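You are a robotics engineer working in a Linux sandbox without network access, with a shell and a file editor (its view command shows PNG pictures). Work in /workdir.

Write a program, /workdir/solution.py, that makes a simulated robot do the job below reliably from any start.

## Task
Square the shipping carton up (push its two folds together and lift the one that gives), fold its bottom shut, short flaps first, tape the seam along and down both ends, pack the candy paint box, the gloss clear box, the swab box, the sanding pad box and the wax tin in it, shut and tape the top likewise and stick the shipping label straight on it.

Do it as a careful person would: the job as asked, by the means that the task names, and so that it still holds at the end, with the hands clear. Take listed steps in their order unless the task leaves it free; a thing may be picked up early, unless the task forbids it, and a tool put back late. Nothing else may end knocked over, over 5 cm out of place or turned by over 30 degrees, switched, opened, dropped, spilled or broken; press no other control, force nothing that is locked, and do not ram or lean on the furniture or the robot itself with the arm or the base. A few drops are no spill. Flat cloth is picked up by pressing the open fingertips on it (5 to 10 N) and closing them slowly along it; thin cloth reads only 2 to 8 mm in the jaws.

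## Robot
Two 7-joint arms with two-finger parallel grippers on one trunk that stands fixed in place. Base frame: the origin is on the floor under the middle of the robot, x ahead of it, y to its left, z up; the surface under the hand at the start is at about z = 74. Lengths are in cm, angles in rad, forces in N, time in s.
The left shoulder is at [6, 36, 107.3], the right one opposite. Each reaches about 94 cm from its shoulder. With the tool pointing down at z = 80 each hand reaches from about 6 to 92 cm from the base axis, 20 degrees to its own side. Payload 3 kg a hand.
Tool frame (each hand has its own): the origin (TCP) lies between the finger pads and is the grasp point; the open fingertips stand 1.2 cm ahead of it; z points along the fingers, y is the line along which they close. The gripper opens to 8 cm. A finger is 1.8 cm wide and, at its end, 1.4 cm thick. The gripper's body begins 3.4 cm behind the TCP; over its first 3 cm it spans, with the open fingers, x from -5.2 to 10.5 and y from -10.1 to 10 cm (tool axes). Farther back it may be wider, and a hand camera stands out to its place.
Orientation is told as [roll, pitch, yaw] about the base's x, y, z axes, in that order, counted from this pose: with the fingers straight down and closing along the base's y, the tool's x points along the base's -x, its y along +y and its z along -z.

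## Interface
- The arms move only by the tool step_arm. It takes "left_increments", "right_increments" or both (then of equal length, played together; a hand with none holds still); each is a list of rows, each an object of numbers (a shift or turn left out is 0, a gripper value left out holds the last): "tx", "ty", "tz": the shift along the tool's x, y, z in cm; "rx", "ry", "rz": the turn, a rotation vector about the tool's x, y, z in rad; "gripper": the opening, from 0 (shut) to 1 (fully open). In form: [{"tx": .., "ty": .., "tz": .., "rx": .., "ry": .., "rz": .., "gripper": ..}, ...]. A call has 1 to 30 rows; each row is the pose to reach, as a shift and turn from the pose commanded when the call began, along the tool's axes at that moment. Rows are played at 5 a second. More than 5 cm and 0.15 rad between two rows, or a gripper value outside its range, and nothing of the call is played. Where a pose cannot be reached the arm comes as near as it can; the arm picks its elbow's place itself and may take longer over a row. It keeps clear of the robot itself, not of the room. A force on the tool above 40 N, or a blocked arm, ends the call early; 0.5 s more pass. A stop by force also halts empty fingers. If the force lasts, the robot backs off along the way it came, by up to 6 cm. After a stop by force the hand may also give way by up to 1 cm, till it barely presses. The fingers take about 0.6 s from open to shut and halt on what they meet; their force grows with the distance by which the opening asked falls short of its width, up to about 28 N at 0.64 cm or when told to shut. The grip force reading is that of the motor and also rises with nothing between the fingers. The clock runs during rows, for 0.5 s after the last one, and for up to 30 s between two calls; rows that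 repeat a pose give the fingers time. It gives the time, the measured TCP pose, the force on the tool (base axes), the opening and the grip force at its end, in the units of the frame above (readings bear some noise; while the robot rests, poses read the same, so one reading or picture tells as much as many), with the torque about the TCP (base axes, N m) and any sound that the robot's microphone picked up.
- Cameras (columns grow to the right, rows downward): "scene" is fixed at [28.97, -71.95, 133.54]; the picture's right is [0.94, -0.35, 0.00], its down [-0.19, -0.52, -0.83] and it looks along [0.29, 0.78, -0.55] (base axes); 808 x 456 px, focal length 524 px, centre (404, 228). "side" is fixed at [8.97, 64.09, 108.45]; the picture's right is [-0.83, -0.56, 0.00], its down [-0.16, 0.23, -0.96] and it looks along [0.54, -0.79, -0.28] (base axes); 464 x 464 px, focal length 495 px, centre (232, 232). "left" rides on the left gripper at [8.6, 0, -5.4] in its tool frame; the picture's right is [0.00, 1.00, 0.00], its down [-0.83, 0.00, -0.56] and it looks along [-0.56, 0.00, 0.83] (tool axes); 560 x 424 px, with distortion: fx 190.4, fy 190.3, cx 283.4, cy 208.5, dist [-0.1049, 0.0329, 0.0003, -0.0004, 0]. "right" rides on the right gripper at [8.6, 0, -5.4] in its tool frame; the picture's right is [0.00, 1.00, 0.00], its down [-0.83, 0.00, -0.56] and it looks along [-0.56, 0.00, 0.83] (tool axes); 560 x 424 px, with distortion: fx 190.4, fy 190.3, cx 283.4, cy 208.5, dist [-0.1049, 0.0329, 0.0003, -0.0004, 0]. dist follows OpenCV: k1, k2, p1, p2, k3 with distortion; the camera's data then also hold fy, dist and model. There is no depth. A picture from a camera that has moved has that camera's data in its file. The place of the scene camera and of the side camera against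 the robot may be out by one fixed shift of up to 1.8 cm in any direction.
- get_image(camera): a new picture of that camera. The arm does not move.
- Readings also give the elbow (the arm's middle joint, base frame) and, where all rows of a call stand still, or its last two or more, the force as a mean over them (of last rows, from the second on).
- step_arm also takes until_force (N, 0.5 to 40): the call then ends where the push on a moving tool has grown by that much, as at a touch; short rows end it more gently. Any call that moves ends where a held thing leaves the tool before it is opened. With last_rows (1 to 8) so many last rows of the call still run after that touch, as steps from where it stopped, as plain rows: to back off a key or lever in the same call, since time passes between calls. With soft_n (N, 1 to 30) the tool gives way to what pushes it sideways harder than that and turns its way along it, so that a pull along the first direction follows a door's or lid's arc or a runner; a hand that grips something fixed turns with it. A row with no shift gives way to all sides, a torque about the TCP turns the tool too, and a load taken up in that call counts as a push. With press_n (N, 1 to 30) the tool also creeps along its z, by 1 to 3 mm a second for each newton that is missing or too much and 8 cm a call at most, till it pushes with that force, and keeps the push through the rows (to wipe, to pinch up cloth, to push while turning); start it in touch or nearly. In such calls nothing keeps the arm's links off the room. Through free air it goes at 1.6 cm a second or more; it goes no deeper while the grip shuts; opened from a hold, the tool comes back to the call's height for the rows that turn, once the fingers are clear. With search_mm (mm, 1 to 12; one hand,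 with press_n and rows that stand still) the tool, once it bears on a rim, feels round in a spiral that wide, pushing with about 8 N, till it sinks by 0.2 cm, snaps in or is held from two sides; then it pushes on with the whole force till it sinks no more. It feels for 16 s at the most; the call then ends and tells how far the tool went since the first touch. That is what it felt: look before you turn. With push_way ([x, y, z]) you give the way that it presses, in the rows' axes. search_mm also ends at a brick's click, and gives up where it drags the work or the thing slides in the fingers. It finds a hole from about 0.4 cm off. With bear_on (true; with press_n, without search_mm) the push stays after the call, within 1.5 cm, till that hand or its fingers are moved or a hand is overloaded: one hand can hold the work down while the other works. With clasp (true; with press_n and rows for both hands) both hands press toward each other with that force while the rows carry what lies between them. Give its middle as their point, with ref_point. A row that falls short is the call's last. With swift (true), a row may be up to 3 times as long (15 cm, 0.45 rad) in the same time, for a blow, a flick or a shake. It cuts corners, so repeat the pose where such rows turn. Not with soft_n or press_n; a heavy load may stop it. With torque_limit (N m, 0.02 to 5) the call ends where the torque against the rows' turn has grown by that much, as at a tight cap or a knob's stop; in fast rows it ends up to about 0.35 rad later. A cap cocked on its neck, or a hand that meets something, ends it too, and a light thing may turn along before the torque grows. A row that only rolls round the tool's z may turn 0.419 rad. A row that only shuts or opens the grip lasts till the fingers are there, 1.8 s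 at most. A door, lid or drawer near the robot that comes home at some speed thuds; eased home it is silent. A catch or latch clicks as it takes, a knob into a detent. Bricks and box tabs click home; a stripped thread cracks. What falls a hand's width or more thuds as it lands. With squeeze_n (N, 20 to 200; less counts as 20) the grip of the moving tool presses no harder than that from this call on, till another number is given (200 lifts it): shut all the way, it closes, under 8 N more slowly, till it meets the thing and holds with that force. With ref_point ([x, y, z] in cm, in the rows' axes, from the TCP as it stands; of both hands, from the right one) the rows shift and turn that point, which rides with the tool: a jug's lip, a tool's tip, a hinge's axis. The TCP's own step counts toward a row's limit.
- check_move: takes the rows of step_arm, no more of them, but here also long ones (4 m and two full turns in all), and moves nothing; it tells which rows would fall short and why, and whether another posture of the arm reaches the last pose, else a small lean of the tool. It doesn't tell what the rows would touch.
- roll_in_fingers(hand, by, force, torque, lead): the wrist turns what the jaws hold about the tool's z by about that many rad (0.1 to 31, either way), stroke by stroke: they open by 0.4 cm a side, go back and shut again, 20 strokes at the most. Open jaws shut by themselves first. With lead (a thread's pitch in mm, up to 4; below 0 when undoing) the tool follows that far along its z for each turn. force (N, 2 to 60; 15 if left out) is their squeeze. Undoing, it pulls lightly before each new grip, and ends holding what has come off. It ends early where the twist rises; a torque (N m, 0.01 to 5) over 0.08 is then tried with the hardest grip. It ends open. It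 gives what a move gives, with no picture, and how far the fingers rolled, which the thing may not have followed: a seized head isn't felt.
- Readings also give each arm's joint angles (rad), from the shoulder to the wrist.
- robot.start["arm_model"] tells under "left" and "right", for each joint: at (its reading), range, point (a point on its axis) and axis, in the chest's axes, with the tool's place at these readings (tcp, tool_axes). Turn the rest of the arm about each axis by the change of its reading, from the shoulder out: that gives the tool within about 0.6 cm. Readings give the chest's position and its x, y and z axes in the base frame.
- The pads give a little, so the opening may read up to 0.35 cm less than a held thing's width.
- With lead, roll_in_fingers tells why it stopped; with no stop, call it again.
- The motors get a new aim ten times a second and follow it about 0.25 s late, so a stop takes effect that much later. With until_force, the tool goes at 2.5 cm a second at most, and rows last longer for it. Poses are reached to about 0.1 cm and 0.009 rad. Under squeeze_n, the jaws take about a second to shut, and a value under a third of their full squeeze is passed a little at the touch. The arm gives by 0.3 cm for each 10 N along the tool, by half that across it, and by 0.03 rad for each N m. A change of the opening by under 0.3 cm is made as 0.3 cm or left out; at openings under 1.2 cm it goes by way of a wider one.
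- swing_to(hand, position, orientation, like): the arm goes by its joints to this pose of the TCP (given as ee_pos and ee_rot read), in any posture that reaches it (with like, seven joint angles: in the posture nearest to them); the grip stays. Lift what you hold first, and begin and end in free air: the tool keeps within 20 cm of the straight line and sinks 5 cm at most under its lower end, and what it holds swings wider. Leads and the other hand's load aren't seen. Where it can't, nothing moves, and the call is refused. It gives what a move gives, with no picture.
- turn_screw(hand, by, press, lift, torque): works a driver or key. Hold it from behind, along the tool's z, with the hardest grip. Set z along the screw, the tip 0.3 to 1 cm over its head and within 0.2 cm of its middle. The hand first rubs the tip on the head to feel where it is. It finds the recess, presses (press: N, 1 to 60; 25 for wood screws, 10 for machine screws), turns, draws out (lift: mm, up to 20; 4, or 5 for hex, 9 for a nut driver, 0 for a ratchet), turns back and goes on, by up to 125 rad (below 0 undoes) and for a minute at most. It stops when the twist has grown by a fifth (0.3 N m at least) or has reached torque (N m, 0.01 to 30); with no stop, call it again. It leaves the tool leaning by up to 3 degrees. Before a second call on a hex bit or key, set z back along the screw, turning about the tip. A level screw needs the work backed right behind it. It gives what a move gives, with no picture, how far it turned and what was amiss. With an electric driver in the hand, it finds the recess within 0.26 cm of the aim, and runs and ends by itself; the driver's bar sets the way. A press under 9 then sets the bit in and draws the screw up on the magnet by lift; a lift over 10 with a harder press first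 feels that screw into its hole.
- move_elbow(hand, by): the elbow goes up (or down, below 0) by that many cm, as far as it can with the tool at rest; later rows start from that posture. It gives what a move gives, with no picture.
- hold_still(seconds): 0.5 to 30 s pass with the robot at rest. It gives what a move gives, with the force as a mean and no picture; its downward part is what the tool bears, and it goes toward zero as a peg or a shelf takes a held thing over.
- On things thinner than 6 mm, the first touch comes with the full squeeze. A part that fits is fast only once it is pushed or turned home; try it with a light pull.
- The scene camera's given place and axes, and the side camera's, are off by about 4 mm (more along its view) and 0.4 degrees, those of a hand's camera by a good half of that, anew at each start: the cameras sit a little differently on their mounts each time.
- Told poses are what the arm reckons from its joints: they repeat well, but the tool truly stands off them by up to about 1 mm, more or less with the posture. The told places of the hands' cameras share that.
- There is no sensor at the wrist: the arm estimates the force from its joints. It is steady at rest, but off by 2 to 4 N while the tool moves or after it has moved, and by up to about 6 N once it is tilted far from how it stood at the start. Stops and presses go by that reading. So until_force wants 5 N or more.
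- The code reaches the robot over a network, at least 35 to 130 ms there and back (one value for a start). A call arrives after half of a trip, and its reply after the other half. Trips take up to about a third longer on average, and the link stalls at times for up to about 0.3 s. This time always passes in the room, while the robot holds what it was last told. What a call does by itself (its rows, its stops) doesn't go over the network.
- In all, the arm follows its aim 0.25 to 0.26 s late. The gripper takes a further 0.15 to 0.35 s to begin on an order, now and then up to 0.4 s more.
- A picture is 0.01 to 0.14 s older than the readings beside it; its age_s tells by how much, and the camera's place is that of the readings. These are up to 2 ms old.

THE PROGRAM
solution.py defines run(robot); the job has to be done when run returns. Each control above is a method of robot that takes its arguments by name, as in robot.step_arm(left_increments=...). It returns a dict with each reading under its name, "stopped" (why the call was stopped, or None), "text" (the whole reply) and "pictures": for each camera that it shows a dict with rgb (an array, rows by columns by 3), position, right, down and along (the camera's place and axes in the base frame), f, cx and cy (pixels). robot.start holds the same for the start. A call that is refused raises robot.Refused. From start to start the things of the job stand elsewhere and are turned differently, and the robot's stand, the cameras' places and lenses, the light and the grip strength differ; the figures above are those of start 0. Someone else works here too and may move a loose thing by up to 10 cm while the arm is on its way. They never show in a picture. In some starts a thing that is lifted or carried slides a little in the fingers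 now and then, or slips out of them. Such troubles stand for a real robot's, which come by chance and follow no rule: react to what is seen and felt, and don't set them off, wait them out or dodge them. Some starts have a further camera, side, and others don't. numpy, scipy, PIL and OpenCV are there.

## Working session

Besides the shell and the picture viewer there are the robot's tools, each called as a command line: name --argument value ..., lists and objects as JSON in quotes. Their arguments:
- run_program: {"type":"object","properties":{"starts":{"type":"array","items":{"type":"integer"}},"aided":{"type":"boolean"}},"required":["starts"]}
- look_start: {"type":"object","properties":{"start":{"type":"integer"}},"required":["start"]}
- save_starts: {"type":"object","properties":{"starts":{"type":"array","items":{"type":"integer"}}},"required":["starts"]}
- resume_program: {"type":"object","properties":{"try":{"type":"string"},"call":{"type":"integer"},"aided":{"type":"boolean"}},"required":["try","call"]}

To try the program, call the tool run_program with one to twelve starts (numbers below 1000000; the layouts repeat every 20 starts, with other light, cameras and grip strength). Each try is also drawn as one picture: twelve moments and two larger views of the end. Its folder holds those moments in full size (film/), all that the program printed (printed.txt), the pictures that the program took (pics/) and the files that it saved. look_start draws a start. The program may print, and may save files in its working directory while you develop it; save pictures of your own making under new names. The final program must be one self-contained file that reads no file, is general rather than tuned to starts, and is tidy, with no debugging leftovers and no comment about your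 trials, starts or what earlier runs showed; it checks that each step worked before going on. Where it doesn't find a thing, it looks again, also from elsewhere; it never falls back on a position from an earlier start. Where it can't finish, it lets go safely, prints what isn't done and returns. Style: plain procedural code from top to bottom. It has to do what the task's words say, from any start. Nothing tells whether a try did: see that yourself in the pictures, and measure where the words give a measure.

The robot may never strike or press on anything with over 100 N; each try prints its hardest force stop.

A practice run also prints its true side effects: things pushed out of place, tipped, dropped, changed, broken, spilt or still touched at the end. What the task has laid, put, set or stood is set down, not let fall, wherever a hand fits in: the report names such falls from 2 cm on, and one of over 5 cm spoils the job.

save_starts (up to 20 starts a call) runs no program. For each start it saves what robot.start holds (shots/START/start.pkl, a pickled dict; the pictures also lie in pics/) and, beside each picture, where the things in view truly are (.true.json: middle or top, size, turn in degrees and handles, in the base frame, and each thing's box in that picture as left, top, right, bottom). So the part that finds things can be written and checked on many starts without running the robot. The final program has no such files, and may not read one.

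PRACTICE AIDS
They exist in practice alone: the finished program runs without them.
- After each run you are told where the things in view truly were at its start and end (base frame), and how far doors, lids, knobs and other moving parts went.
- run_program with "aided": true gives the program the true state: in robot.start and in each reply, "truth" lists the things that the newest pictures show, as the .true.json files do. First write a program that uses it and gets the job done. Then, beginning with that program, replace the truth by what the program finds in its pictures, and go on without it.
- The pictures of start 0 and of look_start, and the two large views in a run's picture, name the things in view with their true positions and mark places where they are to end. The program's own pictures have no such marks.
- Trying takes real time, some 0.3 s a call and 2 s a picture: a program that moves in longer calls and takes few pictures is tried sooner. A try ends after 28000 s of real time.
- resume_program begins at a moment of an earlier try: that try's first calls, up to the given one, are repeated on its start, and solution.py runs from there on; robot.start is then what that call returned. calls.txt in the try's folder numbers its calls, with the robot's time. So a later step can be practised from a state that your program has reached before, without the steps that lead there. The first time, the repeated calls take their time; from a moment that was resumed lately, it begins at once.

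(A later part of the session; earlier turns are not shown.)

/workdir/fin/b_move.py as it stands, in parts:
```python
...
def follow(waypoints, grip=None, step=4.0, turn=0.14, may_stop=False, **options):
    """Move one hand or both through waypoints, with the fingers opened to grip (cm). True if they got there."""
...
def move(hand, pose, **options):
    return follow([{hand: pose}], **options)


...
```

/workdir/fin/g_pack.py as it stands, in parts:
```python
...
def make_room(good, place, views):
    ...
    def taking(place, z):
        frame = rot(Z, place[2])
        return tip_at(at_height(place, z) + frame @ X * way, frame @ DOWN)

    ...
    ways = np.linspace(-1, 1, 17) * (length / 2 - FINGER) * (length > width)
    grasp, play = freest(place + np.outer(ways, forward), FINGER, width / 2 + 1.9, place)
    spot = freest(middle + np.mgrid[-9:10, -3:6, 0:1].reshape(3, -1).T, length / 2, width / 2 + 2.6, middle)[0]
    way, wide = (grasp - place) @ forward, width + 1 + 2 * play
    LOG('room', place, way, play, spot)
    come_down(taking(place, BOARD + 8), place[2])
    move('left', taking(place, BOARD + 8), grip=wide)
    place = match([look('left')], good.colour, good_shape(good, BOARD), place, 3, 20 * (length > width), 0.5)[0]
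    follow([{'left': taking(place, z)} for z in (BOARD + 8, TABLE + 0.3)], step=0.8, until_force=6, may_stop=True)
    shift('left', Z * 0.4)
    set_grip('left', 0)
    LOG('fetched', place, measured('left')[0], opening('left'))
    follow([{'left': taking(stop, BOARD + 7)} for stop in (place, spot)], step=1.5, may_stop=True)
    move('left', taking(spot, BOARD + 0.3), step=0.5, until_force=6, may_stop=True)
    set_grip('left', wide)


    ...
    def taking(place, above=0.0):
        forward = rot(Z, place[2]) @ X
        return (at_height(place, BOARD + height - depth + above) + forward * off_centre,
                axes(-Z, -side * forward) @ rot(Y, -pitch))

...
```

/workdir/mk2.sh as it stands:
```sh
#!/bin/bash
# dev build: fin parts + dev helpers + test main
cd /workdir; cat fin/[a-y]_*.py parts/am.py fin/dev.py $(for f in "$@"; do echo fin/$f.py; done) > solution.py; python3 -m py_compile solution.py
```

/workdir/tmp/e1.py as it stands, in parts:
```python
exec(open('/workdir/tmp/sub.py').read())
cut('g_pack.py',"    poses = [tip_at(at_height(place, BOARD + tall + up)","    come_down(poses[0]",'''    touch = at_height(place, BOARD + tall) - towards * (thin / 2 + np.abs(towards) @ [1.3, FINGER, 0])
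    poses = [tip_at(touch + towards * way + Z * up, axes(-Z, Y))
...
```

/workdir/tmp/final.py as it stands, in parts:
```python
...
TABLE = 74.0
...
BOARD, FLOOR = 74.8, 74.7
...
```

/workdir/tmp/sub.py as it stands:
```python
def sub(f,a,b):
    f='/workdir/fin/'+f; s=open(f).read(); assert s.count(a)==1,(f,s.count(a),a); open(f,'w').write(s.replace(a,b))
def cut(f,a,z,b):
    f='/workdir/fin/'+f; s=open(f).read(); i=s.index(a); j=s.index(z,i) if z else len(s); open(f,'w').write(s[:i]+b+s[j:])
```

```bash
cd /workdir && python3 - <<'E'
exec(open('/workdir/tmp/sub.py').read())
sub('g_pack.py',"""    follow([{'left': taking(place, z)} for z in (BOARD + 8, TABLE + 0.3)], step=0.8, until_force=6, may_stop=True)
""","""    if follow([{'left': taking(place, BOARD + z)} for z in (8, 0.6)], step=0.8, until_force=6, may_stop=True):
        move('left', taking(place, TABLE + 0.3), step=0.15, until_force=6, may_stop=True)
""")
E
./mk2.sh
```

```text
(no output)
```

run_program --starts '[30,35,36,37,38,39]' --aided true

```text
start 30: the program ran to its end; ended at 1802 s after 822 calls; force stops 0; side effects: none; picture: runs/098_start30/film.png
truly, at the start (base frame, cm): shipping carton middle [44.8, -7.5, 74.2], turned -96.0 degrees; candy paint box middle [41.8, 25.5, 76.7], turned -7.0 degrees; shipping carton inside top [40.4, -7.1, 82.8], turned -96.0 degrees; gloss clear box middle [57.7, 23.5, 76.7], turned -7.0 degrees; swab box middle [39.1, 15.7, 75.9], turned -7.0 degrees; sanding pad box middle [50.3, 14.3, 76.3], turned -7.0 degrees; wax tin middle [60.6, 13.1, 76.1], turned -97.0 degrees; shipping label middle [66.9, -27.2, 81.5], turned -95.0 degrees; shipping carton front top flap middle [54.1, -8.5, 74.2], turned to 0.0 degrees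 (shut 90.0, open 0.0); shipping carton back top flap middle [52.4, -25.4, 75.2], turned to 0.0 degrees (shut 90.0, open 0.0); shipping carton back wall middle [43.1, -24.4, 75.2], turned to 178.0 degrees (shut 90.0, open 0.0); shipping carton left top flap middle [54.1, -4.9, 74.9], turned to 0.0 degrees (shut 90.0, open 0.0); shipping carton left wall middle [45.2, -4.0, 74.9], turned to 2.0 degrees (shut 90.0, open 0.0); shipping carton front bottom flap middle [35.5, -6.5, 74.2], turned to 0.0 degrees (shut 90.0, open 0.0); shipping carton back bottom flap middle [33.7, -23.4, 75.2], turned to 0.0 degrees (shut 90.0, open 0.0); shipping carton left bottom flap middle [36.2, -3.1, 74.9], turned to 0.0 degrees (shut 90.0, open 0.0)
truly, at the end (base frame, cm): shipping carton middle [58.8, -5.4, 79.2], turned -90.0 degrees; candy paint box middle [52.6, -3.1, 76.5], turned 0.0 degrees; shipping carton inside top [50.1, -5.3, 74.8], turned -90.0 degrees; gloss clear box middle [48.1, -7.5, 76.4], turned 0.0 degrees; swab box middle [53.8, -5.3, 79.5], turned 0.0 degrees; sanding pad box middle [45.8, -5.7, 79.9], turned -2.0 degrees; wax tin middle [52.8, -5.2, 81.9], turned -13.0 degrees; shipping label middle [45.8, -7.7, 84.5], turned 1.0 degrees; shipping carton right top flap middle [50.0, -13.3, 83.9], turned to 89.9 degrees (shut 90.0, open 0.0); shipping carton left top flap middle [50.2, 2.4, 83.9], turned to 90.0 degrees (shut 90.0, open 0.0); shipping carton back top flap middle [45.7, -5.6, 84.3], turned to 90.1 degrees (shut 90.0, open 0.0); shipping carton front top flap middle [54.5, -5.3, 84.3], turned to 90.2 degrees (shut 90.0, open 0.0); shipping carton right wall middle [50.0, -17.6, 79.2], turned to 88.9 degrees (shut 90.0, open 0.0); shipping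 carton left wall middle [50.2, 6.7, 79.2], turned to 88.9 degrees (shut 90.0, open 0.0); shipping carton back wall middle [41.4, -5.5, 79.2], turned to 91.1 degrees (shut 90.0, open 0.0); shipping carton left bottom flap middle [50.2, 2.4, 74.5], turned to 89.7 degrees (shut 90.0, open 0.0)
truly, parts that move: shipping carton front top flap turns from 90 (shut) to 0 (open) degrees: 0 at the start, 0 to 90.3 on the way, 90.2 at the end; shipping carton back top flap turns from 90 (shut) to 0 (open) degrees: 0 at the start, -0.8 to 90.3 on the way, 90.1 at the end; shipping carton back wall turns from 90 (shut) to 0 (open) degrees: 178 at the start, 45.1 to 178 on the way, 91.1 at the end; shipping carton left top flap turns from 90 (shut) to 0 (open) degrees: 0 at the start, 0 to 147.8 on the way, 90 at the end; shipping carton left wall turns from 90 (shut) to 0 (open) degrees: 2 at the start, 2 to 134.9 on the way, 88.9 at the end; shipping carton front bottom flap turns from 90 (shut) to 0 (open) degrees: 0 at the start, 0 to 90.3 on the way, 90 at the end; shipping carton back bottom flap turns from 90 (shut) to 0 (open) degrees: 0 at the start, 0 to 90.3 on the way, 90 at the end; shipping carton left bottom flap turns from 90 (shut) to 0 (open) degrees: 0 at the start, 0 to 148.7 on the way, 89.7 at the end
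The tape gun does not lie flat: the tape gun was not found
Trouble while trying to tape the top: a move ended early: stopped in row 24 (right hand): the held thing left the tool; the commanded pose is now the measured one
The carton is packed, taped and labelled.

start 35: the program ran to its end; ended at 1525 s after 722 calls; force stops 0; side effects: none; picture: runs/098_start35/film.png
truly, at the start (base frame, cm): shipping carton middle [48.1, -6.5, 74.2], turned -90.0 degrees; candy paint box middle [40.6, 25.0, 76.7], turned 0.0 degrees; shipping carton inside top [43.6, -6.5, 82.8], turned -90.0 degrees; gloss clear box middle [56.6, 25.0, 76.7], turned 0.0 degrees; swab box middle [39.1, 15.0, 75.9], turned 0.0 degrees; sanding pad box middle [50.4, 15.0, 76.3], turned 0.0 degrees; wax tin middle [60.8, 15.0, 76.1], turned -90.0 degrees; shipping label middle [69.0, -28.0, 81.5], turned -90.0 degrees; shipping carton back top flap middle [57.5, -23.5, 75.2], turned to 0.0 degrees (shut 90.0, open 0.0); shipping carton right top flap middle [57.1, -27.0, 74.5], turned to -0.0 degrees (shut 90.0, open 0.0); shipping carton back wall middle [48.1, -23.5, 75.2], turned to 178.0 degrees (shut 90.0, open 0.0); shipping carton front top flap middle [57.5, -6.5, 74.2], turned to 0.0 degrees (shut 90.0, open 0.0); label feeder middle [71.6, -28.0, 77.7], turned -90.0 degrees; shipping carton left top flap middle [57.1, -3.0, 74.9], turned to 0.0 degrees (shut 90.0, open 0.0); shipping carton right wall middle [48.1, -27.0, 74.5], turned to 2.0 degrees (shut 90.0, open 0.0); shipping carton left wall middle [48.1, -3.0, 74.9], turned to 2.0 degrees (shut 90.0, open 0.0)
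truly, at the end (base frame, cm): shipping carton middle [58.5, -5.6, 79.2], turned -90.0 degrees; candy paint box middle [52.8, -3.4, 76.5], turned 0.0 degrees; shipping carton inside top [49.8, -5.5, 74.8], turned -90.0 degrees; gloss clear box middle [47.3, -7.7, 76.4], turned 0.0 degrees; swab box middle [54.3, -5.4, 79.5], turned -1.0 degrees; sanding pad box middle [45.4, -6.0, 79.9], turned 0.0 degrees; wax tin middle [52.9, -5.3, 81.9], turned -10.0 degrees; shipping label middle [46.2, -8.2, 84.5], turned 0.0 degrees; shipping carton right top flap middle [49.7, -13.6, 83.9], turned to 89.9 degrees (shut 90.0, open 0.0); shipping carton left top flap middle [50.0, 2.2, 83.9], turned to 89.9 degrees (shut 90.0, open 0.0); shipping carton back top flap middle [45.5, -5.9, 84.3], turned to 90.1 degrees (shut 90.0, open 0.0); shipping carton front top flap middle [54.2, -5.5, 84.3], turned to 90.2 degrees (shut 90.0, open 0.0); shipping carton left wall middle [49.9, 6.5, 79.2], turned to 88.6 degrees (shut 90.0, open 0.0); shipping carton right wall middle [49.7, -17.9, 79.2], turned to 88.6 degrees (shut 90.0, open 0.0); shipping carton back wall middle [41.1, -5.8, 79.2], turned to 91.4 degrees (shut 90.0, open 0.0); shipping carton left bottom flap middle [50.0, 2.2, 74.5], turned to 89.7 degrees (shut 90.0, open 0.0)
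truly, parts that move: shipping carton back top flap turns from 90 (shut) to 0 (open) degrees: 0 at the start, 0 to 90.3 on the way, 90.1 at the end; shipping carton right top flap turns from 90 (shut) to 0 (open) degrees: -0 at the start, -0 to 148 on the way, 89.9 at the end; shipping carton back wall turns from 90 (shut) to 0 (open) degrees: 178 at the start, 45.5 to 178 on the way, 91.4 at the end; shipping carton front top flap turns from 90 (shut) to 0 (open) degrees: 0 at the start, 0 to 90.3 on the way, 90.2 at the end; shipping carton left top flap turns from 90 (shut) to 0 (open) degrees: 0 at the start, 0 to 147.5 on the way, 89.9 at the end; shipping carton right wall turns from 90 (shut) to 0 (open) degrees: 2 at the start, 2 to 134.5 on the way, 88.6 at the end; shipping carton left wall turns from 90 (shut) to 0 (open) degrees: 2 at the start, 2 to 134.5 on the way, 88.6 at the end; shipping carton right bottom flap turns from 90 (shut) to 0 (open) degrees: -0 at the start, -0 to 149.6 on the way, 89.7 at the end
Trouble while trying to pack the gloss clear box: a move ended early: stopped in row 4 (left hand): the held thing left the tool; the commanded pose is now the measured one
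Trouble while trying to pack the gloss clear box: a move ended early: stopped in row 5 (left hand): the force on the tool changed by as much as was asked; the commanded pose now lies on the row's line, as far along as the tool got
The carton is packed, taped and labelled.

start 36: the program ran to its end; ended at 1459 s after 659 calls; force stops 0; side effects: none; picture: runs/098_start36/film.png
truly, at the start (base frame, cm): shipping carton middle [48.1, -6.5, 74.2], turned -90.0 degrees; candy paint box middle [40.6, 25.0, 76.7], turned 0.0 degrees; shipping carton inside top [43.6, -6.5, 82.8], turned -90.0 degrees; gloss clear box middle [56.6, 25.0, 76.7], turned 0.0 degrees; swab box middle [39.1, 15.0, 75.9], turned 0.0 degrees; sanding pad box middle [50.4, 15.0, 76.3], turned 0.0 degrees; wax tin middle [60.8, 15.0, 76.1], turned -90.0 degrees; shipping label middle [69.0, -28.0, 81.5], turned -90.0 degrees; shipping carton back top flap middle [57.5, -23.5, 75.2], turned to 0.0 degrees (shut 90.0, open 0.0); shipping carton back wall middle [48.1, -23.5, 75.2], turned to 178.0 degrees (shut 90.0, open 0.0); shipping carton right wall middle [48.1, -27.0, 74.5], turned to 2.0 degrees (shut 90.0, open 0.0); shipping carton front top flap middle [57.5, -6.5, 74.2], turned to 0.0 degrees (shut 90.0, open 0.0); label feeder middle [71.6, -28.0, 77.7], turned -90.0 degrees; goods board middle [49.6, 19.5, 74.4], turned -90.0 degrees; shipping carton left top flap middle [57.1, -3.0, 74.9], turned to 0.0 degrees (shut 90.0, open 0.0); shipping carton back bottom flap middle [38.7, -23.5, 75.2], turned to 0.0 degrees (shut 90.0, open 0.0)
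truly, at the end (base frame, cm): shipping carton middle [58.7, -5.4, 79.2], turned -90.0 degrees; candy paint box middle [53.2, -3.2, 76.5], turned 0.0 degrees; shipping carton inside top [50.0, -5.4, 74.8], turned -90.0 degrees; gloss clear box middle [47.1, -7.6, 76.4], turned 0.0 degrees; swab box middle [54.5, -5.4, 79.5], turned 1.0 degrees; sanding pad box middle [45.2, -5.9, 79.9], turned -1.0 degrees; wax tin middle [53.3, -5.4, 81.9], turned -8.0 degrees; shipping label middle [46.0, -8.6, 84.5], turned 0.0 degrees; shipping carton left top flap middle [50.0, 2.3, 83.9], turned to 89.9 degrees (shut 90.0, open 0.0); shipping carton right top flap middle [49.9, -13.4, 83.9], turned to 90.2 degrees (shut 90.0, open 0.0); shipping carton back top flap middle [45.6, -5.6, 84.3], turned to 90.1 degrees (shut 90.0, open 0.0); shipping carton front top flap middle [54.4, -5.4, 84.3], turned to 90.2 degrees (shut 90.0, open 0.0); shipping carton left wall middle [50.0, 6.7, 79.2], turned to 89.3 degrees (shut 90.0, open 0.0); shipping carton right wall middle [50.0, -17.7, 79.2], turned to 89.3 degrees (shut 90.0, open 0.0); shipping carton back wall middle [41.3, -5.6, 79.2], turned to 90.7 degrees (shut 90.0, open 0.0); shipping carton left bottom flap middle [50.0, 2.3, 74.5], turned to 89.7 degrees (shut 90.0, open 0.0)
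truly, parts that move: shipping carton back top flap turns from 90 (shut) to 0 (open) degrees: 0 at the start, 0 to 90.3 on the way, 90.1 at the end; shipping carton back wall turns from 90 (shut) to 0 (open) degrees: 178 at the start, 45.2 to 178 on the way, 90.7 at the end; shipping carton right wall turns from 90 (shut) to 0 (open) degrees: 2 at the start, 2 to 134.8 on the way, 89.3 at the end; shipping carton front top flap turns from 90 (shut) to 0 (open) degrees: 0 at the start, 0 to 90.3 on the way, 90.2 at the end; shipping carton left top flap turns from 90 (shut) to 0 (open) degrees: 0 at the start, 0 to 147.6 on the way, 89.9 at the end; shipping carton back bottom flap turns from 90 (shut) to 0 (open) degrees: 0 at the start, 0 to 90.3 on the way, 90 at the end; shipping carton left wall turns from 90 (shut) to 0 (open) degrees: 2 at the start, 2 to 134.8 on the way, 89.3 at the end; shipping carton right bottom flap turns from 90 (shut) to 0 (open) degrees: -0 at the start, -0 to 150.3 on the way, 89.7 at the end
The carton is packed, taped and labelled.

start 37: the program ran to its end; ended at 1392 s after 645 calls; force stops 1, the hardest at 40 N; side effects: none; picture: runs/098_start37/film.png
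truly, at the start (base frame, cm): shipping carton middle [48.1, -6.5, 74.2], turned -90.0 degrees; candy paint box middle [40.6, 25.0, 76.7], turned 0.0 degrees; shipping carton inside top [43.6, -6.5, 82.8], turned -90.0 degrees; gloss clear box middle [56.6, 25.0, 76.7], turned 0.0 degrees; swab box middle [39.1, 15.0, 75.9], turned 0.0 degrees; sanding pad box middle [50.4, 15.0, 76.3], turned 0.0 degrees; wax tin middle [60.8, 15.0, 76.1], turned -90.0 degrees; shipping label middle [69.0, -28.0, 81.5], turned -90.0 degrees; shipping carton back top flap middle [57.5, -23.5, 75.2], turned to 0.0 degrees (shut 90.0, open 0.0); label feeder middle [71.6, -28.0, 77.7], turned -90.0 degrees; shipping carton back wall middle [48.1, -23.5, 75.2], turned to 178.0 degrees (shut 90.0, open 0.0); shipping carton right wall middle [48.1, -27.0, 74.5], turned to 2.0 degrees (shut 90.0, open 0.0); red tape gun middle [50.6, -46.0, 76.9], turned 5.0 degrees; shipping carton right bottom flap middle [39.1, -27.0, 74.5], turned to -0.0 degrees (shut 90.0, open 0.0); shipping carton back bottom flap middle [38.7, -23.5, 75.2], turned to 0.0 degrees (shut 90.0, open 0.0); shipping carton front top flap middle [57.5, -6.5, 74.2], turned to 0.0 degrees (shut 90.0, open 0.0)
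truly, at the end (base frame, cm): shipping carton middle [58.8, -5.1, 79.2], turned -91.0 degrees; candy paint box middle [53.2, -2.9, 76.5], turned 1.0 degrees; shipping carton inside top [50.1, -5.0, 74.8], turned -91.0 degrees; gloss clear box middle [47.3, -7.4, 76.5], turned 0.0 degrees; swab box middle [54.5, -5.1, 79.5], turned 1.0 degrees; sanding pad box middle [45.3, -5.6, 79.9], turned -1.0 degrees; wax tin middle [53.1, -5.2, 81.9], turned -9.0 degrees; shipping label middle [46.3, -7.9, 84.5], turned 0.0 degrees; shipping carton right top flap middle [49.9, -13.2, 83.9], turned to 89.9 degrees (shut 90.0, open 0.0); shipping carton left top flap middle [50.3, 2.5, 83.9], turned to 89.9 degrees (shut 90.0, open 0.0); shipping carton back top flap middle [45.7, -5.6, 84.3], turned to 90.1 degrees (shut 90.0, open 0.0); shipping carton front top flap middle [54.4, -5.1, 84.3], turned to 90.2 degrees (shut 90.0, open 0.0); shipping carton right wall middle [50.0, -17.5, 79.2], turned to 88.0 degrees (shut 90.0, open 0.0); shipping carton left wall middle [50.2, 6.9, 79.2], turned to 88.0 degrees (shut 90.0, open 0.0); shipping carton back wall middle [41.4, -5.5, 79.2], turned to 92.0 degrees (shut 90.0, open 0.0); shipping carton right bottom flap middle [49.9, -13.2, 74.5], turned to 89.7 degrees (shut 90.0, open 0.0)
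truly, parts that move: shipping carton back top flap turns from 90 (shut) to 0 (open) degrees: 0 at the start, -0.3 to 90.3 on the way, 90.1 at the end; shipping carton back wall turns from 90 (shut) to 0 (open) degrees: 178 at the start, 45.1 to 178 on the way, 92 at the end; shipping carton right wall turns from 90 (shut) to 0 (open) degrees: 2 at the start, 2 to 134.9 on the way, 88 at the end; shipping carton right bottom flap turns from 90 (shut) to 0 (open) degrees: -0 at the start, -0 to 146.9 on the way, 89.7 at the end; shipping carton back bottom flap turns from 90 (shut) to 0 (open) degrees: 0 at the start, 0 to 90.3 on the way, 90 at the end; shipping carton front top flap turns from 90 (shut) to 0 (open) degrees: 0 at the start, -0.7 to 90.3 on the way, 90.2 at the end; shipping carton left bottom flap turns from 90 (shut) to 0 (open) degrees: 0 at the start, 0 to 149.1 on the way, 89.7 at the end; shipping carton front bottom flap turns from 90 (shut) to 0 (open) degrees: 0 at the start, 0 to 90.3 on the way, 90 at the end
The carton is packed, taped and labelled.

start 38: the program ran to its end; ended at 1472 s after 658 calls; force stops 0; side effects: none; picture: runs/098_start38/film.png
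truly, at the start (base frame, cm): shipping carton middle [48.1, -6.5, 74.2], turned -90.0 degrees; candy paint box middle [40.6, 25.0, 76.7], turned 0.0 degrees; shipping carton inside top [43.6, -6.5, 82.8], turned -90.0 degrees; gloss clear box middle [56.6, 25.0, 76.7], turned 0.0 degrees; swab box middle [39.1, 15.0, 75.9], turned 0.0 degrees; sanding pad box middle [50.4, 15.0, 76.3], turned 0.0 degrees; wax tin middle [60.8, 15.0, 76.1], turned -90.0 degrees; shipping label middle [69.0, -28.0, 81.5], turned -90.0 degrees; shipping carton back top flap middle [57.5, -23.5, 75.2], turned to 0.0 degrees (shut 90.0, open 0.0); shipping carton back wall middle [48.1, -23.5, 75.2], turned to 178.0 degrees (shut 90.0, open 0.0); goods board middle [49.6, 19.5, 74.4], turned -90.0 degrees; shipping carton right top flap middle [57.1, -27.0, 74.5], turned to -0.0 degrees (shut 90.0, open 0.0); shipping carton right wall middle [48.1, -27.0, 74.5], turned to 2.0 degrees (shut 90.0, open 0.0); shipping carton front top flap middle [57.5, -6.5, 74.2], turned to 0.0 degrees (shut 90.0, open 0.0); label feeder middle [71.6, -28.0, 77.7], turned -90.0 degrees; shipping carton left top flap middle [57.1, -3.0, 74.9], turned to 0.0 degrees (shut 90.0, open 0.0)
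truly, at the end (base frame, cm): shipping carton middle [58.9, -5.5, 79.2], turned -90.0 degrees; candy paint box middle [52.8, -3.2, 76.5], turned 0.0 degrees; shipping carton inside top [50.2, -5.4, 74.8], turned -90.0 degrees; gloss clear box middle [47.8, -7.7, 76.5], turned 0.0 degrees; swab box middle [54.2, -5.2, 79.5], turned 1.0 degrees; sanding pad box middle [45.8, -5.8, 79.9], turned 0.0 degrees; wax tin middle [53.1, -5.2, 81.9], turned -10.0 degrees; shipping label middle [46.1, -7.9, 84.5], turned 0.0 degrees; shipping carton right top flap middle [50.1, -13.5, 83.9], turned to 90.0 degrees (shut 90.0, open 0.0); shipping carton left top flap middle [50.3, 2.3, 83.9], turned to 89.9 degrees (shut 90.0, open 0.0); shipping carton back top flap middle [45.8, -5.7, 84.3], turned to 90.0 degrees (shut 90.0, open 0.0); shipping carton front top flap middle [54.5, -5.4, 84.3], turned to 90.2 degrees (shut 90.0, open 0.0); shipping carton right wall middle [50.1, -17.8, 79.2], turned to 88.9 degrees (shut 90.0, open 0.0); shipping carton left wall middle [50.2, 6.6, 79.2], turned to 88.9 degrees (shut 90.0, open 0.0); shipping carton back wall middle [41.5, -5.7, 79.2], turned to 91.1 degrees (shut 90.0, open 0.0); shipping carton right bottom flap middle [50.1, -13.5, 74.5], turned to 89.7 degrees (shut 90.0, open 0.0)
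truly, parts that move: shipping carton back top flap turns from 90 (shut) to 0 (open) degrees: 0 at the start, -0.5 to 90.3 on the way, 90 at the end; shipping carton back wall turns from 90 (shut) to 0 (open) degrees: 178 at the start, 45.2 to 178 on the way, 91.1 at the end; shipping carton right top flap turns from 90 (shut) to 0 (open) degrees: -0 at the start, -0 to 149.2 on the way, 90 at the end; shipping carton right wall turns from 90 (shut) to 0 (open) degrees: 2 at the start, 2 to 134.8 on the way, 88.9 at the end; shipping carton front top flap turns from 90 (shut) to 0 (open) degrees: 0 at the start, 0 to 90.3 on the way, 90.2 at the end; shipping carton left top flap turns from 90 (shut) to 0 (open) degrees: 0 at the start, 0 to 147.3 on the way, 89.9 at the end; shipping carton right bottom flap turns from 90 (shut) to 0 (open) degrees: -0 at the start, -0 to 149.4 on the way, 89.7 at the end; shipping carton back bottom flap turns from 90 (shut) to 0 (open) degrees: 0 at the start, 0 to 90.3 on the way, 90 at the end
The carton is packed, taped and labelled.

start 39: the program ran to its end; ended at 1437 s after 647 calls; force stops 0; side effects: none; picture: runs/098_start39/film.png
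truly, at the start (base frame, cm): shipping carton middle [48.1, -6.5, 74.2], turned -90.0 degrees; candy paint box middle [40.6, 25.0, 76.7], turned 0.0 degrees; shipping carton inside top [43.6, -6.5, 82.8], turned -90.0 degrees; gloss clear box middle [56.6, 25.0, 76.7], turned 0.0 degrees; swab box middle [39.1, 15.0, 75.9], turned 0.0 degrees; sanding pad box middle [50.4, 15.0, 76.3], turned 0.0 degrees; wax tin middle [60.8, 15.0, 76.1], turned -90.0 degrees; shipping label middle [69.0, -28.0, 81.5], turned -90.0 degrees; shipping carton back top flap middle [57.5, -23.5, 75.2], turned to 0.0 degrees (shut 90.0, open 0.0); shipping carton back wall middle [48.1, -23.5, 75.2], turned to 178.0 degrees (shut 90.0, open 0.0); shipping carton right wall middle [48.1, -27.0, 74.5], turned to 2.0 degrees (shut 90.0, open 0.0); goods board middle [49.6, 19.5, 74.4], turned -90.0 degrees; label feeder middle [71.6, -28.0, 77.7], turned -90.0 degrees; shipping carton back bottom flap middle [38.7, -23.5, 75.2], turned to 0.0 degrees (shut 90.0, open 0.0); shipping carton right bottom flap middle [39.1, -27.0, 74.5], turned to -0.0 degrees (shut 90.0, open 0.0); red tape gun middle [50.6, -46.0, 76.9], turned 5.0 degrees
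truly, at the end (base frame, cm): shipping carton middle [58.7, -5.1, 79.2], turned -90.0 degrees; candy paint box middle [52.8, -3.1, 76.5], turned 0.0 degrees; shipping carton inside top [50.0, -5.1, 74.8], turned -90.0 degrees; gloss clear box middle [47.8, -7.4, 76.5], turned 0.0 degrees; swab box middle [54.1, -5.1, 79.5], turned 0.0 degrees; sanding pad box middle [45.4, -5.8, 79.9], turned -1.0 degrees; wax tin middle [52.8, -5.0, 81.9], turned -10.0 degrees; shipping label middle [45.7, -7.9, 84.5], turned 0.0 degrees; shipping carton left top flap middle [50.2, 2.5, 83.9], turned to 89.9 degrees (shut 90.0, open 0.0); shipping carton right top flap middle [49.8, -13.3, 83.9], turned to 89.9 degrees (shut 90.0, open 0.0); shipping carton back top flap middle [45.6, -5.7, 84.3], turned to 90.1 degrees (shut 90.0, open 0.0); shipping carton front top flap middle [54.4, -5.1, 84.3], turned to 90.2 degrees (shut 90.0, open 0.0); shipping carton left wall middle [50.0, 6.8, 79.2], turned to 88.0 degrees (shut 90.0, open 0.0); shipping carton right wall middle [50.0, -17.6, 79.2], turned to 88.0 degrees (shut 90.0, open 0.0); shipping carton back wall middle [41.3, -5.6, 79.2], turned to 92.0 degrees (shut 90.0, open 0.0); shipping carton left bottom flap middle [50.2, 2.5, 74.5], turned to 89.7 degrees (shut 90.0, open 0.0)
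truly, parts that move: shipping carton back top flap turns from 90 (shut) to 0 (open) degrees: 0 at the start, 0 to 90.3 on the way, 90.1 at the end; shipping carton back wall turns from 90 (shut) to 0 (open) degrees: 178 at the start, 45 to 178 on the way, 92 at the end; shipping carton right wall turns from 90 (shut) to 0 (open) degrees: 2 at the start, 2 to 135 on the way, 88 at the end; shipping carton back bottom flap turns from 90 (shut) to 0 (open) degrees: 0 at the start, 0 to 90.3 on the way, 90 at the end; shipping carton right bottom flap turns from 90 (shut) to 0 (open) degrees: -0 at the start, -0 to 148.1 on the way, 89.7 at the end; shipping carton left bottom flap turns from 90 (shut) to 0 (open) degrees: 0 at the start, 0 to 150.4 on the way, 89.7 at the end; shipping carton front bottom flap turns from 90 (shut) to 0 (open) degrees: 0 at the start, 0 to 90.3 on the way, 90 at the end; shipping carton left wall turns from 90 (shut) to 0 (open) degrees: 2 at the start, 2 to 135 on the way, 88 at the end
The carton is packed, taped and labelled.
```

```bash
cd /workdir; W=150 ./sum.py 6 | grep -v "the carton 40"; grep -h "in fingers" runs/098*/log.txt | awk '{printf "%s ",$NF}'; grep -h "the carton \(90\|40\|30\) " runs/098*/log.txt | cut -c1-110
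```

```text
== 098_start30
[pack gloss clear box 723.9] !! stopped in row 12 (left hand): touch
[tape top 1055.7] !! stopped in row 24 (right hand): the held thing left the tool
  v100 the tape gun ('hub up',120) [77.8,-29.5,52.6] q .27 .26 .27 .20 .20 .21 .21 .16 .19 err [16.2,8.8,-83.4]
  v101 the tape gun ('hub up',120) [76.0,-29.6,59.4] q .25 .22 .28 .13 .18 .21 .20 .13 .19 err [14.4,8.7,-76.6]
  v102 the tape gun ('hub up',120) [76.3,-34.3,44.7] q .19 .20 .26 .15 .17 .23 .18 .17 .18 err [14.7,4.0,88.7]
  v103 the tape gun ('hub up',-120) [66.6,-27.6,-39.3] q .26 .20 .23 .24 .21 .21 .13 .12 .16 err [5.0,10.7,4.7]
  !! stopped in row 15 (right hand): touch
  v108 the tape gun ('on edge',120) [59.5,-50.0,59.6] q .14 .13 .17 .12 .17 .18 .44 .31 .44 err [-0.4,0.1,59.6]
  v109 the tape gun ('hub up',120) [59.8,-42.2,31.0] q .43 .53 .65 .10 .17 .25 .21 .15 .41 err [-0.5,0.3,61.0]
  EXC follow < run_tape < tape_seam < attempt ly: stopped in row 24 (right hand): the held thing left the tool; the commanded pose is now the measured o
  heard thud
[stick label on 1623.0] label end [-4.2,-2.1,0.0] yaw 1.0 tilt 0 z [84.5,84.5]
  ## end 1793.2
  > The carton is packed, taped and labelled.
== 098_start35
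[pack gloss clear box 713.6] !! stopped in row 4 (left hand): the held thing left the tool
  EXC follow < move < pack < attempt arly: stopped in row 4 (left hand): the held thing left the tool; the commanded pose is now the measured one')
  heard thud
[pack gloss clear box 765.7] v60 ss clear box good [55.4,16.7,8.4] q .50 err [0.8,-0.5,2.4]
  v61 ss clear box near [54.0,16.3,8.4] q .57 err [-0.6,-0.9,2.4]
  !! stopped in row 5 (left hand): touch
  v64 ss clear box 3.8 [55.3,16.1,-2.2] q .32 .28 err [0.7,-1.1,-10.2]
  !! stopped in row 10 (left hand): touch
  EXC follow < move < grip < pack changed by as much as was asked; the commanded pose now lies on the row's line,as far along as the tool got")
[pack gloss clear box 852.6] !! stopped in row 12 (left hand): touch
[stick label on 1354.6] label end [-3.8,-2.4,0.0] yaw -0.2 tilt 0 z [84.5,84.5]
  ## end 1517.0
  > The carton is packed, taped and labelled.
== 098_start36
[pack gloss clear box 773.2] !! stopped in row 12 (left hand): touch
[stick label on 1285.2] in fingers [5.84,0.19,0.78] 0.61
  label end [-4.0,-3.0,0.0] yaw -0.0 tilt 0 z [84.5,84.5]
  ## end 1449.0
  > The carton is packed, taped and labelled.
== 098_start37
[tape bottom 383.9] hub [-0.5,0.25] 0.49 2.19 [-0.6,0.2,0.1]
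[stick label on 1224.5] !! stopped in row 1 (right hand): the force on the tool passed its limit at 40 N (the readings are from after the stop)
  in fingers [4.81,0.66,0.26] 0.63
  label end [-3.7,-2.4,0.0] yaw 0.1 tilt 0 z [84.5,84.5]
  ## end 1383.8
  > The carton is packed, taped and labelled.
== 098_start38
[tape top 1074.2] !! stopped in row 9 (right hand): the held thing left the tool
  !! stopped in row 13 (right hand): touch
[stick label on 1292.4] label end [-3.9,-2.3,0.0] yaw -0.3 tilt 0 z [84.5,84.5]
  ## end 1463.3
  > The carton is packed, taped and labelled.
== 098_start39
[tape bottom 392.4] hub [-0.06,0.16] 0.49 2.19 [-0.6,0.1,-0.0]
  hub [0.5,0.16] 0.52 2.19 [-0.4,0.1,-0.3]
[pack gloss clear box 728.2] !! stopped in row 12 (left hand): touch
[stick label on 1255.3] label end [-4.4,-2.4,0.0] yaw -0.0 tilt 0 z [84.5,84.5]
  ## end 1427.4
  > The carton is packed, taped and labelled.
0.65 0.62 0.61 0.63 0.65 0.64  v6 the carton 40 [44.5,-23.8,-0.6] q .26 .31 .36 .43 .33 .31 .30 .28 .26 err [-0.1,1.4,-0.6] [39.2] bB=0 bT=0
 v8 the carton 90 [44.7,-17.3,-0.8] q .20 .22 .24 .19 .22 .26 .29 .45 .45 err [-0.1,-0.4,-0.5] [89.7] bB=0 bT=
 v6 the carton 40 [45.0,-23.4,-0.6] q .28 .30 .36 .45 .35 .33 .31 .27 .25 err [0.0,1.6,-0.6] [39.0] bB=0 bT=0 
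 v8 the carton 90 [45.1,-16.0,-0.6] q .21 .22 .21 .23 .23 .26 .30 .44 .46 err [0.0,0.3,-0.3] [88.7] bB=0 bT=0 
 v6 the carton 40 [44.9,-23.4,-0.3] q .28 .31 .36 .43 .34 .32 .31 .28 .26 err [0.1,1.6,-0.3] [39.2] bB=0 bT=0 
 v10 the carton 90 [45.1,-14.1,0.7] q .21 .22 .18 .22 .26 .27 .28 .38 .45 err [0.1,-0.1,0.7] [92.4] bB=0 bT=0 
 v6 the carton 40 [45.2,-23.6,-0.4] q .28 .31 .36 .48 .34 .33 .31 .30 .26 err [-0.1,1.5,-0.4] [39.7] bB=0 bT=0
 v8 the carton 90 [45.4,-16.5,-0.7] q .18 .21 .22 .23 .24 .26 .28 .44 .49 err [-0.0,-0.2,-0.4] [89.5] bB=0 bT=
 v6 the carton 40 [44.6,-23.6,-0.5] q .28 .31 .36 .45 .34 .32 .30 .28 .26 err [-0.3,1.2,-0.5] [39.0] bB=0 bT=0
 v8 the carton 90 [44.8,-16.6,-0.9] q .21 .22 .21 .22 .24 .26 .27 .44 .49 err [-0.2,-0.2,-0.4] [89.2] bB=0 bT=
 v6 the carton 40 [44.9,-24.1,-0.5] q .28 .29 .35 .46 .35 .32 .31 .28 .25 err [0.3,1.2,-0.5] [39.8] bB=0 bT=0 
 v8 the carton 90 [45.0,-17.4,-0.7] q .18 .19 .20 .20 .24 .25 .28 .45 .47 err [0.3,-0.2,-0.5] [90.0] bB=0 bT=0
```

```bash
cd /workdir && ls && ls fin && wc -l fin/*.py && cat fin/d_square.py
```

```text
__pycache__
calls.sh
crop.sh
fin
fin_063
fin_070
fin_old
kin.py
last.sh
lg.sh
logs.sh
mk.sh
mk2.sh
mkfinal.py
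mont.py
parts
pics
pk.py
py
runs
shots
show.sh
solution.py
start0
sum.py
tmp
vis.py
a_head.py
b_move.py
c_look.py
c_seek.py
d_square.py
dev.py
e_flaps.py
f_tape.py
g_pack.py
h_label.py
i_run.py
t1.py
t2.py
tc.py
   75 fin/a_head.py
  245 fin/b_move.py
  210 fin/c_look.py
   81 fin/c_seek.py
  249 fin/d_square.py
   83 fin/dev.py
   65 fin/e_flaps.py
  325 fin/f_tape.py
  162 fin/g_pack.py
   99 fin/h_label.py
   44 fin/i_run.py
   23 fin/t1.py
    2 fin/t2.py
   12 fin/tc.py
 1675 total
# ---------------------------------------------------------------- squaring the carton up

def pinch(way):
    """How hard the hands push towards each other."""
    return (force('left') - force('right')) @ way / 2


def slide_flat(place):
    """Press the carton flat with the fingertips of both hands and slide it to where its folds can be reached."""
    def hands(share, above=0.0):
        now = place + (FLAT_SPOT - place) * share
        frame = rot(Z, now[2])
        return {hand: tip_at(at_height(now, height[hand] + above) + frame @ [-2.0, along, 0], frame @ axes(-Z, Y))
                for hand, along in (('left', 14.0), ('right', -10.0))}

    height = {hand: TABLE + 1.3 for hand in HANDS}
    follow([hands(0, 12)], grip=4.4)
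    idle = {hand: force(hand)[2] for hand in HANDS}
    if follow([hands(0, 1)], step=2.5, until_force=15, may_stop=True):
        idle = {hand: force(hand)[2] for hand in HANDS}
    else:
        height = {hand: measured(hand)[0][2] - TIP for hand in HANDS}    # the carton rests on something
    for _ in range(8):
        follow([hands(0)], step=0.4)
        light = [hand for hand in HANDS if force(hand)[2] - idle[hand] < 5]
        if not light:
            break
        height.update({hand: height[hand] - 0.13 for hand in light})
    follow([hands(share) for share in np.linspace(0, 1, 6)[1:]], step=0.7, turn=0.04)
    shift_both(Z * 3, Z * 3)
    shift_both(Z * 10 + Y * 6, Z * 10 - Y * 8)


def tube(corner, angle, lean):
    """The lying carton, opened by angle and leaning on its lower right corner: its left fold, the way up its
    short walls and the way out of the right one."""
    up = Z * sin(angle - lean) - Y * cos(angle - lean)
    return corner + LONG * (Y * cos(lean) + Z * sin(lean)), up, np.cross(X, up)


def corner_of(place, angle):
    return at_height(place, TABLE + CARD) + Y * (SHORT * cos(angle) - LONG) / 2


def leaning(tilt):
    """Fingers that close along x and point down, the wrist leaning to the left by tilt."""
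    return rot(X, -tilt) @ axes(-Z, Y)


def prise_open(place):
    """Push the folds together, lift the right one, and crease the walls so far that they stay half open."""
    first = corner_of(place, 0)
    last = first - Y * 10

    def hands(angle, squeeze, corner):
        tilt = np.interp(angle, [38, 100], [0, 42])
        rise = max(0.3 * ramp(angle, 15, 35) + 2.2 * sin(tilt),                  # keeps the fingers off the table
                   11.4 * sin(tilt) - 4.6 * cos(tilt) + 0.8)                     # keeps the camera off the table
        fold, up, out = tube(corner, angle, np.degrees(np.arcsin(rise / LONG)))
        heel = max(0.0, 1 - angle / 25)                                          # keeps the hand off the tape roll
        left = fold + Y * (CARD * sin(angle) * (1 - tilt / 42) - squeeze) - Z * 0.15
        right = corner + up * SHORT + out * CARD + Y * squeeze - Z * (0.4 - 0.3 * heel)
        return {'left': tip_at(left, leaning(tilt), -1), 'right': tip_at(right, rot(Y, -5.5 * heel) @ leaning(0), 1)}

    follow([raised(hands(2, -1.0, first), 12)], grip=4.4)
    follow([hands(2, -1.0, first)], step=1.5, until_force=15)
    idle, squeeze = pinch(Y), -0.2
    while True:
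        follow([hands(2, squeeze, first)], step=0.3)
        push = pinch(Y) - idle
        if push > 26:
            break
        squeeze += min(0.3, (29 - push) * 0.02)
        if squeeze > 1.8:
            raise Trouble('the folds were not between the hands')
    LOG('pinch', push, squeeze, FF())
    for angles in np.linspace(2, 10, 9), np.linspace(10, 60, 22), np.linspace(60, 100, 13):
        follow([hands(angle, np.interp(angle, [6, 20, 40], [squeeze, 0.3, 0.1]),
                      first + (last - first) * np.interp(angle, [22, 60], [0, 1])) for angle in angles[1:]])
    wait(3)
    follow([hands(angle, 0.1, last) for angle in np.linspace(100, 50, 15)[1:]])
    shift_both(Y + Z * 0.3, -Y * 3, step=0.5)
    shift_both(Z * 20, Z * 10)


def overfold(corner, start):
    """Push the half open carton against the left hand, which brings its corner to a known point.
    Then hold it by its short walls far past square, so that it springs back to square."""
    def hands(angle, slid=0.0):
        share = ramp(angle, 50, 95)
        fold, up, out = tube(corner + Y * slid, angle, max(0.0, angle - 100))    # it stays on the bench till past square
        left = fold + up * (6.4 + 1.5 * share) - out * (CARD - 0.15)
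        right = corner + Y * (slid + 0.15) + up * SHORT + out * CARD - (up if angle > 90 else Z) * (2.4 + share)
        return {'left': tip_at(left, leaning(10 + 46 * share), -1),
                'right': tip_at(right, leaning(-34 * ramp(angle, 100, 134)), 1)}

    wide = hands(start) | {'right': shifted(hands(start)['right'], -Y * 4)}
    follow([raised(wide, 14), wide], grip=4.4, step=2)
    follow([hands(start)], step=0.4)
    follow([hands(angle) for angle in np.arange(start, 100, 2.5)])
    follow([hands(angle, 2 * ramp(angle, 110, 134)) for angle in np.linspace(100, 134, 18)])
    wait(4.5)
    follow([hands(angle, 2) for angle in np.linspace(134, 98, 16)[1:]])
    shift_both(Y * 1.5 + Z * 0.3, -Y * 8, step=0.5)
    shift_both(Z * 16, Z * 12)


def square_up():
    """Work on the lying carton, a look before each move, until its walls stand square."""
    shapes = {0: FLAT_SHAPE} | {angle: lying_shape(angle) for angle in range(20, 91, 10)}
    for hand in HANDS:
        park(hand)
    for _ in range(8):
        place, angle, _ = find_carton(shapes, FLAT_SPOT)
        if angle == 90:
            return
        if angle > 30:
            overfold(corner_of(place, angle) + Y * 1.5, angle)
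        elif angle == 0 and near(place, FLAT_SPOT, 1.2, 2.5):
            prise_open(place)
        else:
            slide_flat(place)
    raise Trouble('the carton would not stay square')


# ---------------------------------------------------------------- carrying the carton between both hands

ROLLED = rot(Y, 90)


def clasp_poses(middle, frame, half):
    """Both hands' fingertips half from middle along the frame's y, cameras towards its z, wrists clear of the bench."""
    tilt, frame = 3 + 12 * frame[2, 2], frame @ rot(Y, -10)
    return {hand: tip_at(middle + frame @ [0, side * half, FINGER], frame @ axes([0, -side * cos(tilt), -sin(tilt)], Z), 1)
            for hand, side in zip(HANDS, (1, -1))}


def reach_for_clasp(middle, frame):
    """Bring both hands beside the carton, above where they will clasp it."""
    along, above = frame[:, 1], at_height(middle, 104)
    shift_both(Y * 6, -Y * 6)
    for hand, pose in clasp_poses(above, np.column_stack([np.cross(along, Z), along, Z]), 21).items():
        travel(hand, pose, 'clasp', rise=3)
    follow([clasp_poses(above - Z * 7, frame, 17)], grip=2.4)


def clasp(middle, frame):
    """Close both hands on the carton's short walls. Gives their half distance."""
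    follow([clasp_poses(middle, frame, 14.5)], grip=2.4)
    follow([clasp_poses(middle, frame, 13.0)], step=1.0)
    idle = pinch(frame[:, 1])
    for half in np.arange(12.15, 11.3, -0.1):
        follow([clasp_poses(middle, frame, half)], step=0.5)
        if pinch(frame[:, 1]) - idle > 10:
            LOG('clasp', half, pinch(frame[:, 1]) - idle)
            return half
    raise Trouble('the carton was not between the hands')


def carry(start, goal, height):
    """Clasp the carton at start, roll it at a height and set it down at goal (both poses of the clasp)."""
    half = clasp(*start)
    aloft = [(at_height(middle, height), frame) for middle, frame in (start, goal)]
    try:
        follow([clasp_poses(*aloft[0], half)], step=2)
        follow([clasp_poses(*between(*aloft, share), half) for share in np.linspace(0, 1, 17)[1:]])
        follow([clasp_poses(at_height(goal[0], min(height, goal[0][2] + 1)), goal[1], half)], step=2)
        follow([clasp_poses(*goal, half)], step=0.4)
        LOG('down', FF())
    except Trouble:
        shift_both(-Z * 12, -Z * 12, step=1, until_force=8, may_stop=True)
        raise
    finally:
        shift_both(goal[1][:, 1] * 2.5, -goal[1][:, 1] * 2.5, step=1, may_stop=True)


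def holding_carton(place, top):
    """The clasp's pose on the carton when it stands at a place, on its open flaps or on its bottom."""
    frame = rot(Z, place[2])
    if top == TOP_INVERTED:
        return at_height(place, 90.2), frame @ ROLLED
    return at_height(place, TABLE) + frame @ [-6.4, 0, 8.3], frame


def carry_to(spot, start, top, height):
    """Carry the carton to a spot. The clasp sets it there more exactly than the cameras see it,
    so what they see next tells by how much they are off."""
    goal = holding_carton(spot, top)
    carry(start, goal, height)
    follow([clasp_poses(at_height(spot, 96), goal[1], 18), clasp_poses(at_height(spot, 104), rot(Z, spot[2]), 21)])
    place = find_carton(standing_shapes(top) | {'lying': lying_shape(90)}, spot)[0]
    if near(place, spot, 1.2, 4):
        state.bias = state.bias + 0.8 * (spot - place)
    LOG('bias', state.bias)


def stand_up():
    """Roll the lying carton on to its top flaps at the station."""
    shapes = {'lying': lying_shape(90), 'standing': standing_shape(TOP_INVERTED, 0, 0)}
    place, posture, _ = find_carton(shapes, FLAT_SPOT)
    if posture == 'lying':
        frame = rot(Z, place[2])
        grasp = at_height(place, TABLE + CARD + SHORT / 2) - frame[:, 0] * 2.55
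        reach_for_clasp(grasp, frame)
        carry_to(STATION, (grasp, frame), TOP_INVERTED, 97)
    if find_carton(shapes, STATION)[1] != 'standing':
        raise Trouble('the carton is still lying')


def carton_posture():
    """Where the taped carton is, and whether it is inverted, lying or upright."""
    shapes = {'standing': standing_shape(TOP_INVERTED, 90, 90), 'lying': lying_shape(90, WALL / 2 + CARD)}
    place, posture, views = find_carton(shapes, STATION)
    if posture == 'standing':
        posture = 'inverted' if min(tape_along(views, place, TOP_INVERTED)[-2:]) > TAPE_SHOWS else 'upright'
    return place, posture


def turn_over():
    """Roll the carton twice, from its open flaps on to its side and on to its bottom."""
    place, posture = carton_posture()
    if posture == 'inverted':
        start, place = holding_carton(place, TOP_INVERTED), np.array([44.85, -11.0, 0.0])
        reach_for_clasp(*start)
        carry(start, (at_height(place, TABLE + CARD + SHORT / 2) - X * 2.55, np.eye(3)), 97)
    if posture != 'upright':
        frame = rot(Z, place[2])
        grasp = at_height(place, TABLE + CARD + SHORT / 2) + frame @ [3.05, 0, 6.4]
        if posture == 'lying':
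            reach_for_clasp(grasp, frame)
        follow([clasp_poses(grasp + Z * 3, turn, 14.5) for turn in (frame, frame @ ROLLED)])
        carry_to(STATION, (grasp, frame @ ROLLED), TOP_UPRIGHT, 97)
    if carton_posture()[1] != 'upright':
        raise Trouble('the carton does not stand on its bottom')


def find_standing(top, spot=STATION, slack=3.0):
    """Find the standing carton, and bring it to a spot if it is off by more than slack.
    Gives its place, the angles of its upper short and long flaps, and the views."""
    for _ in range(3):
        place, flaps, views = find_carton(standing_shapes(top), spot)
        if near(place, spot, slack, 2 * slack):
            return place, flaps, views
        start = holding_carton(place, top)
        reach_for_clasp(*start)
        carry_to(spot, start, top, start[0][2] + 0.3)
    raise Trouble('the carton would not stay at its place')
```

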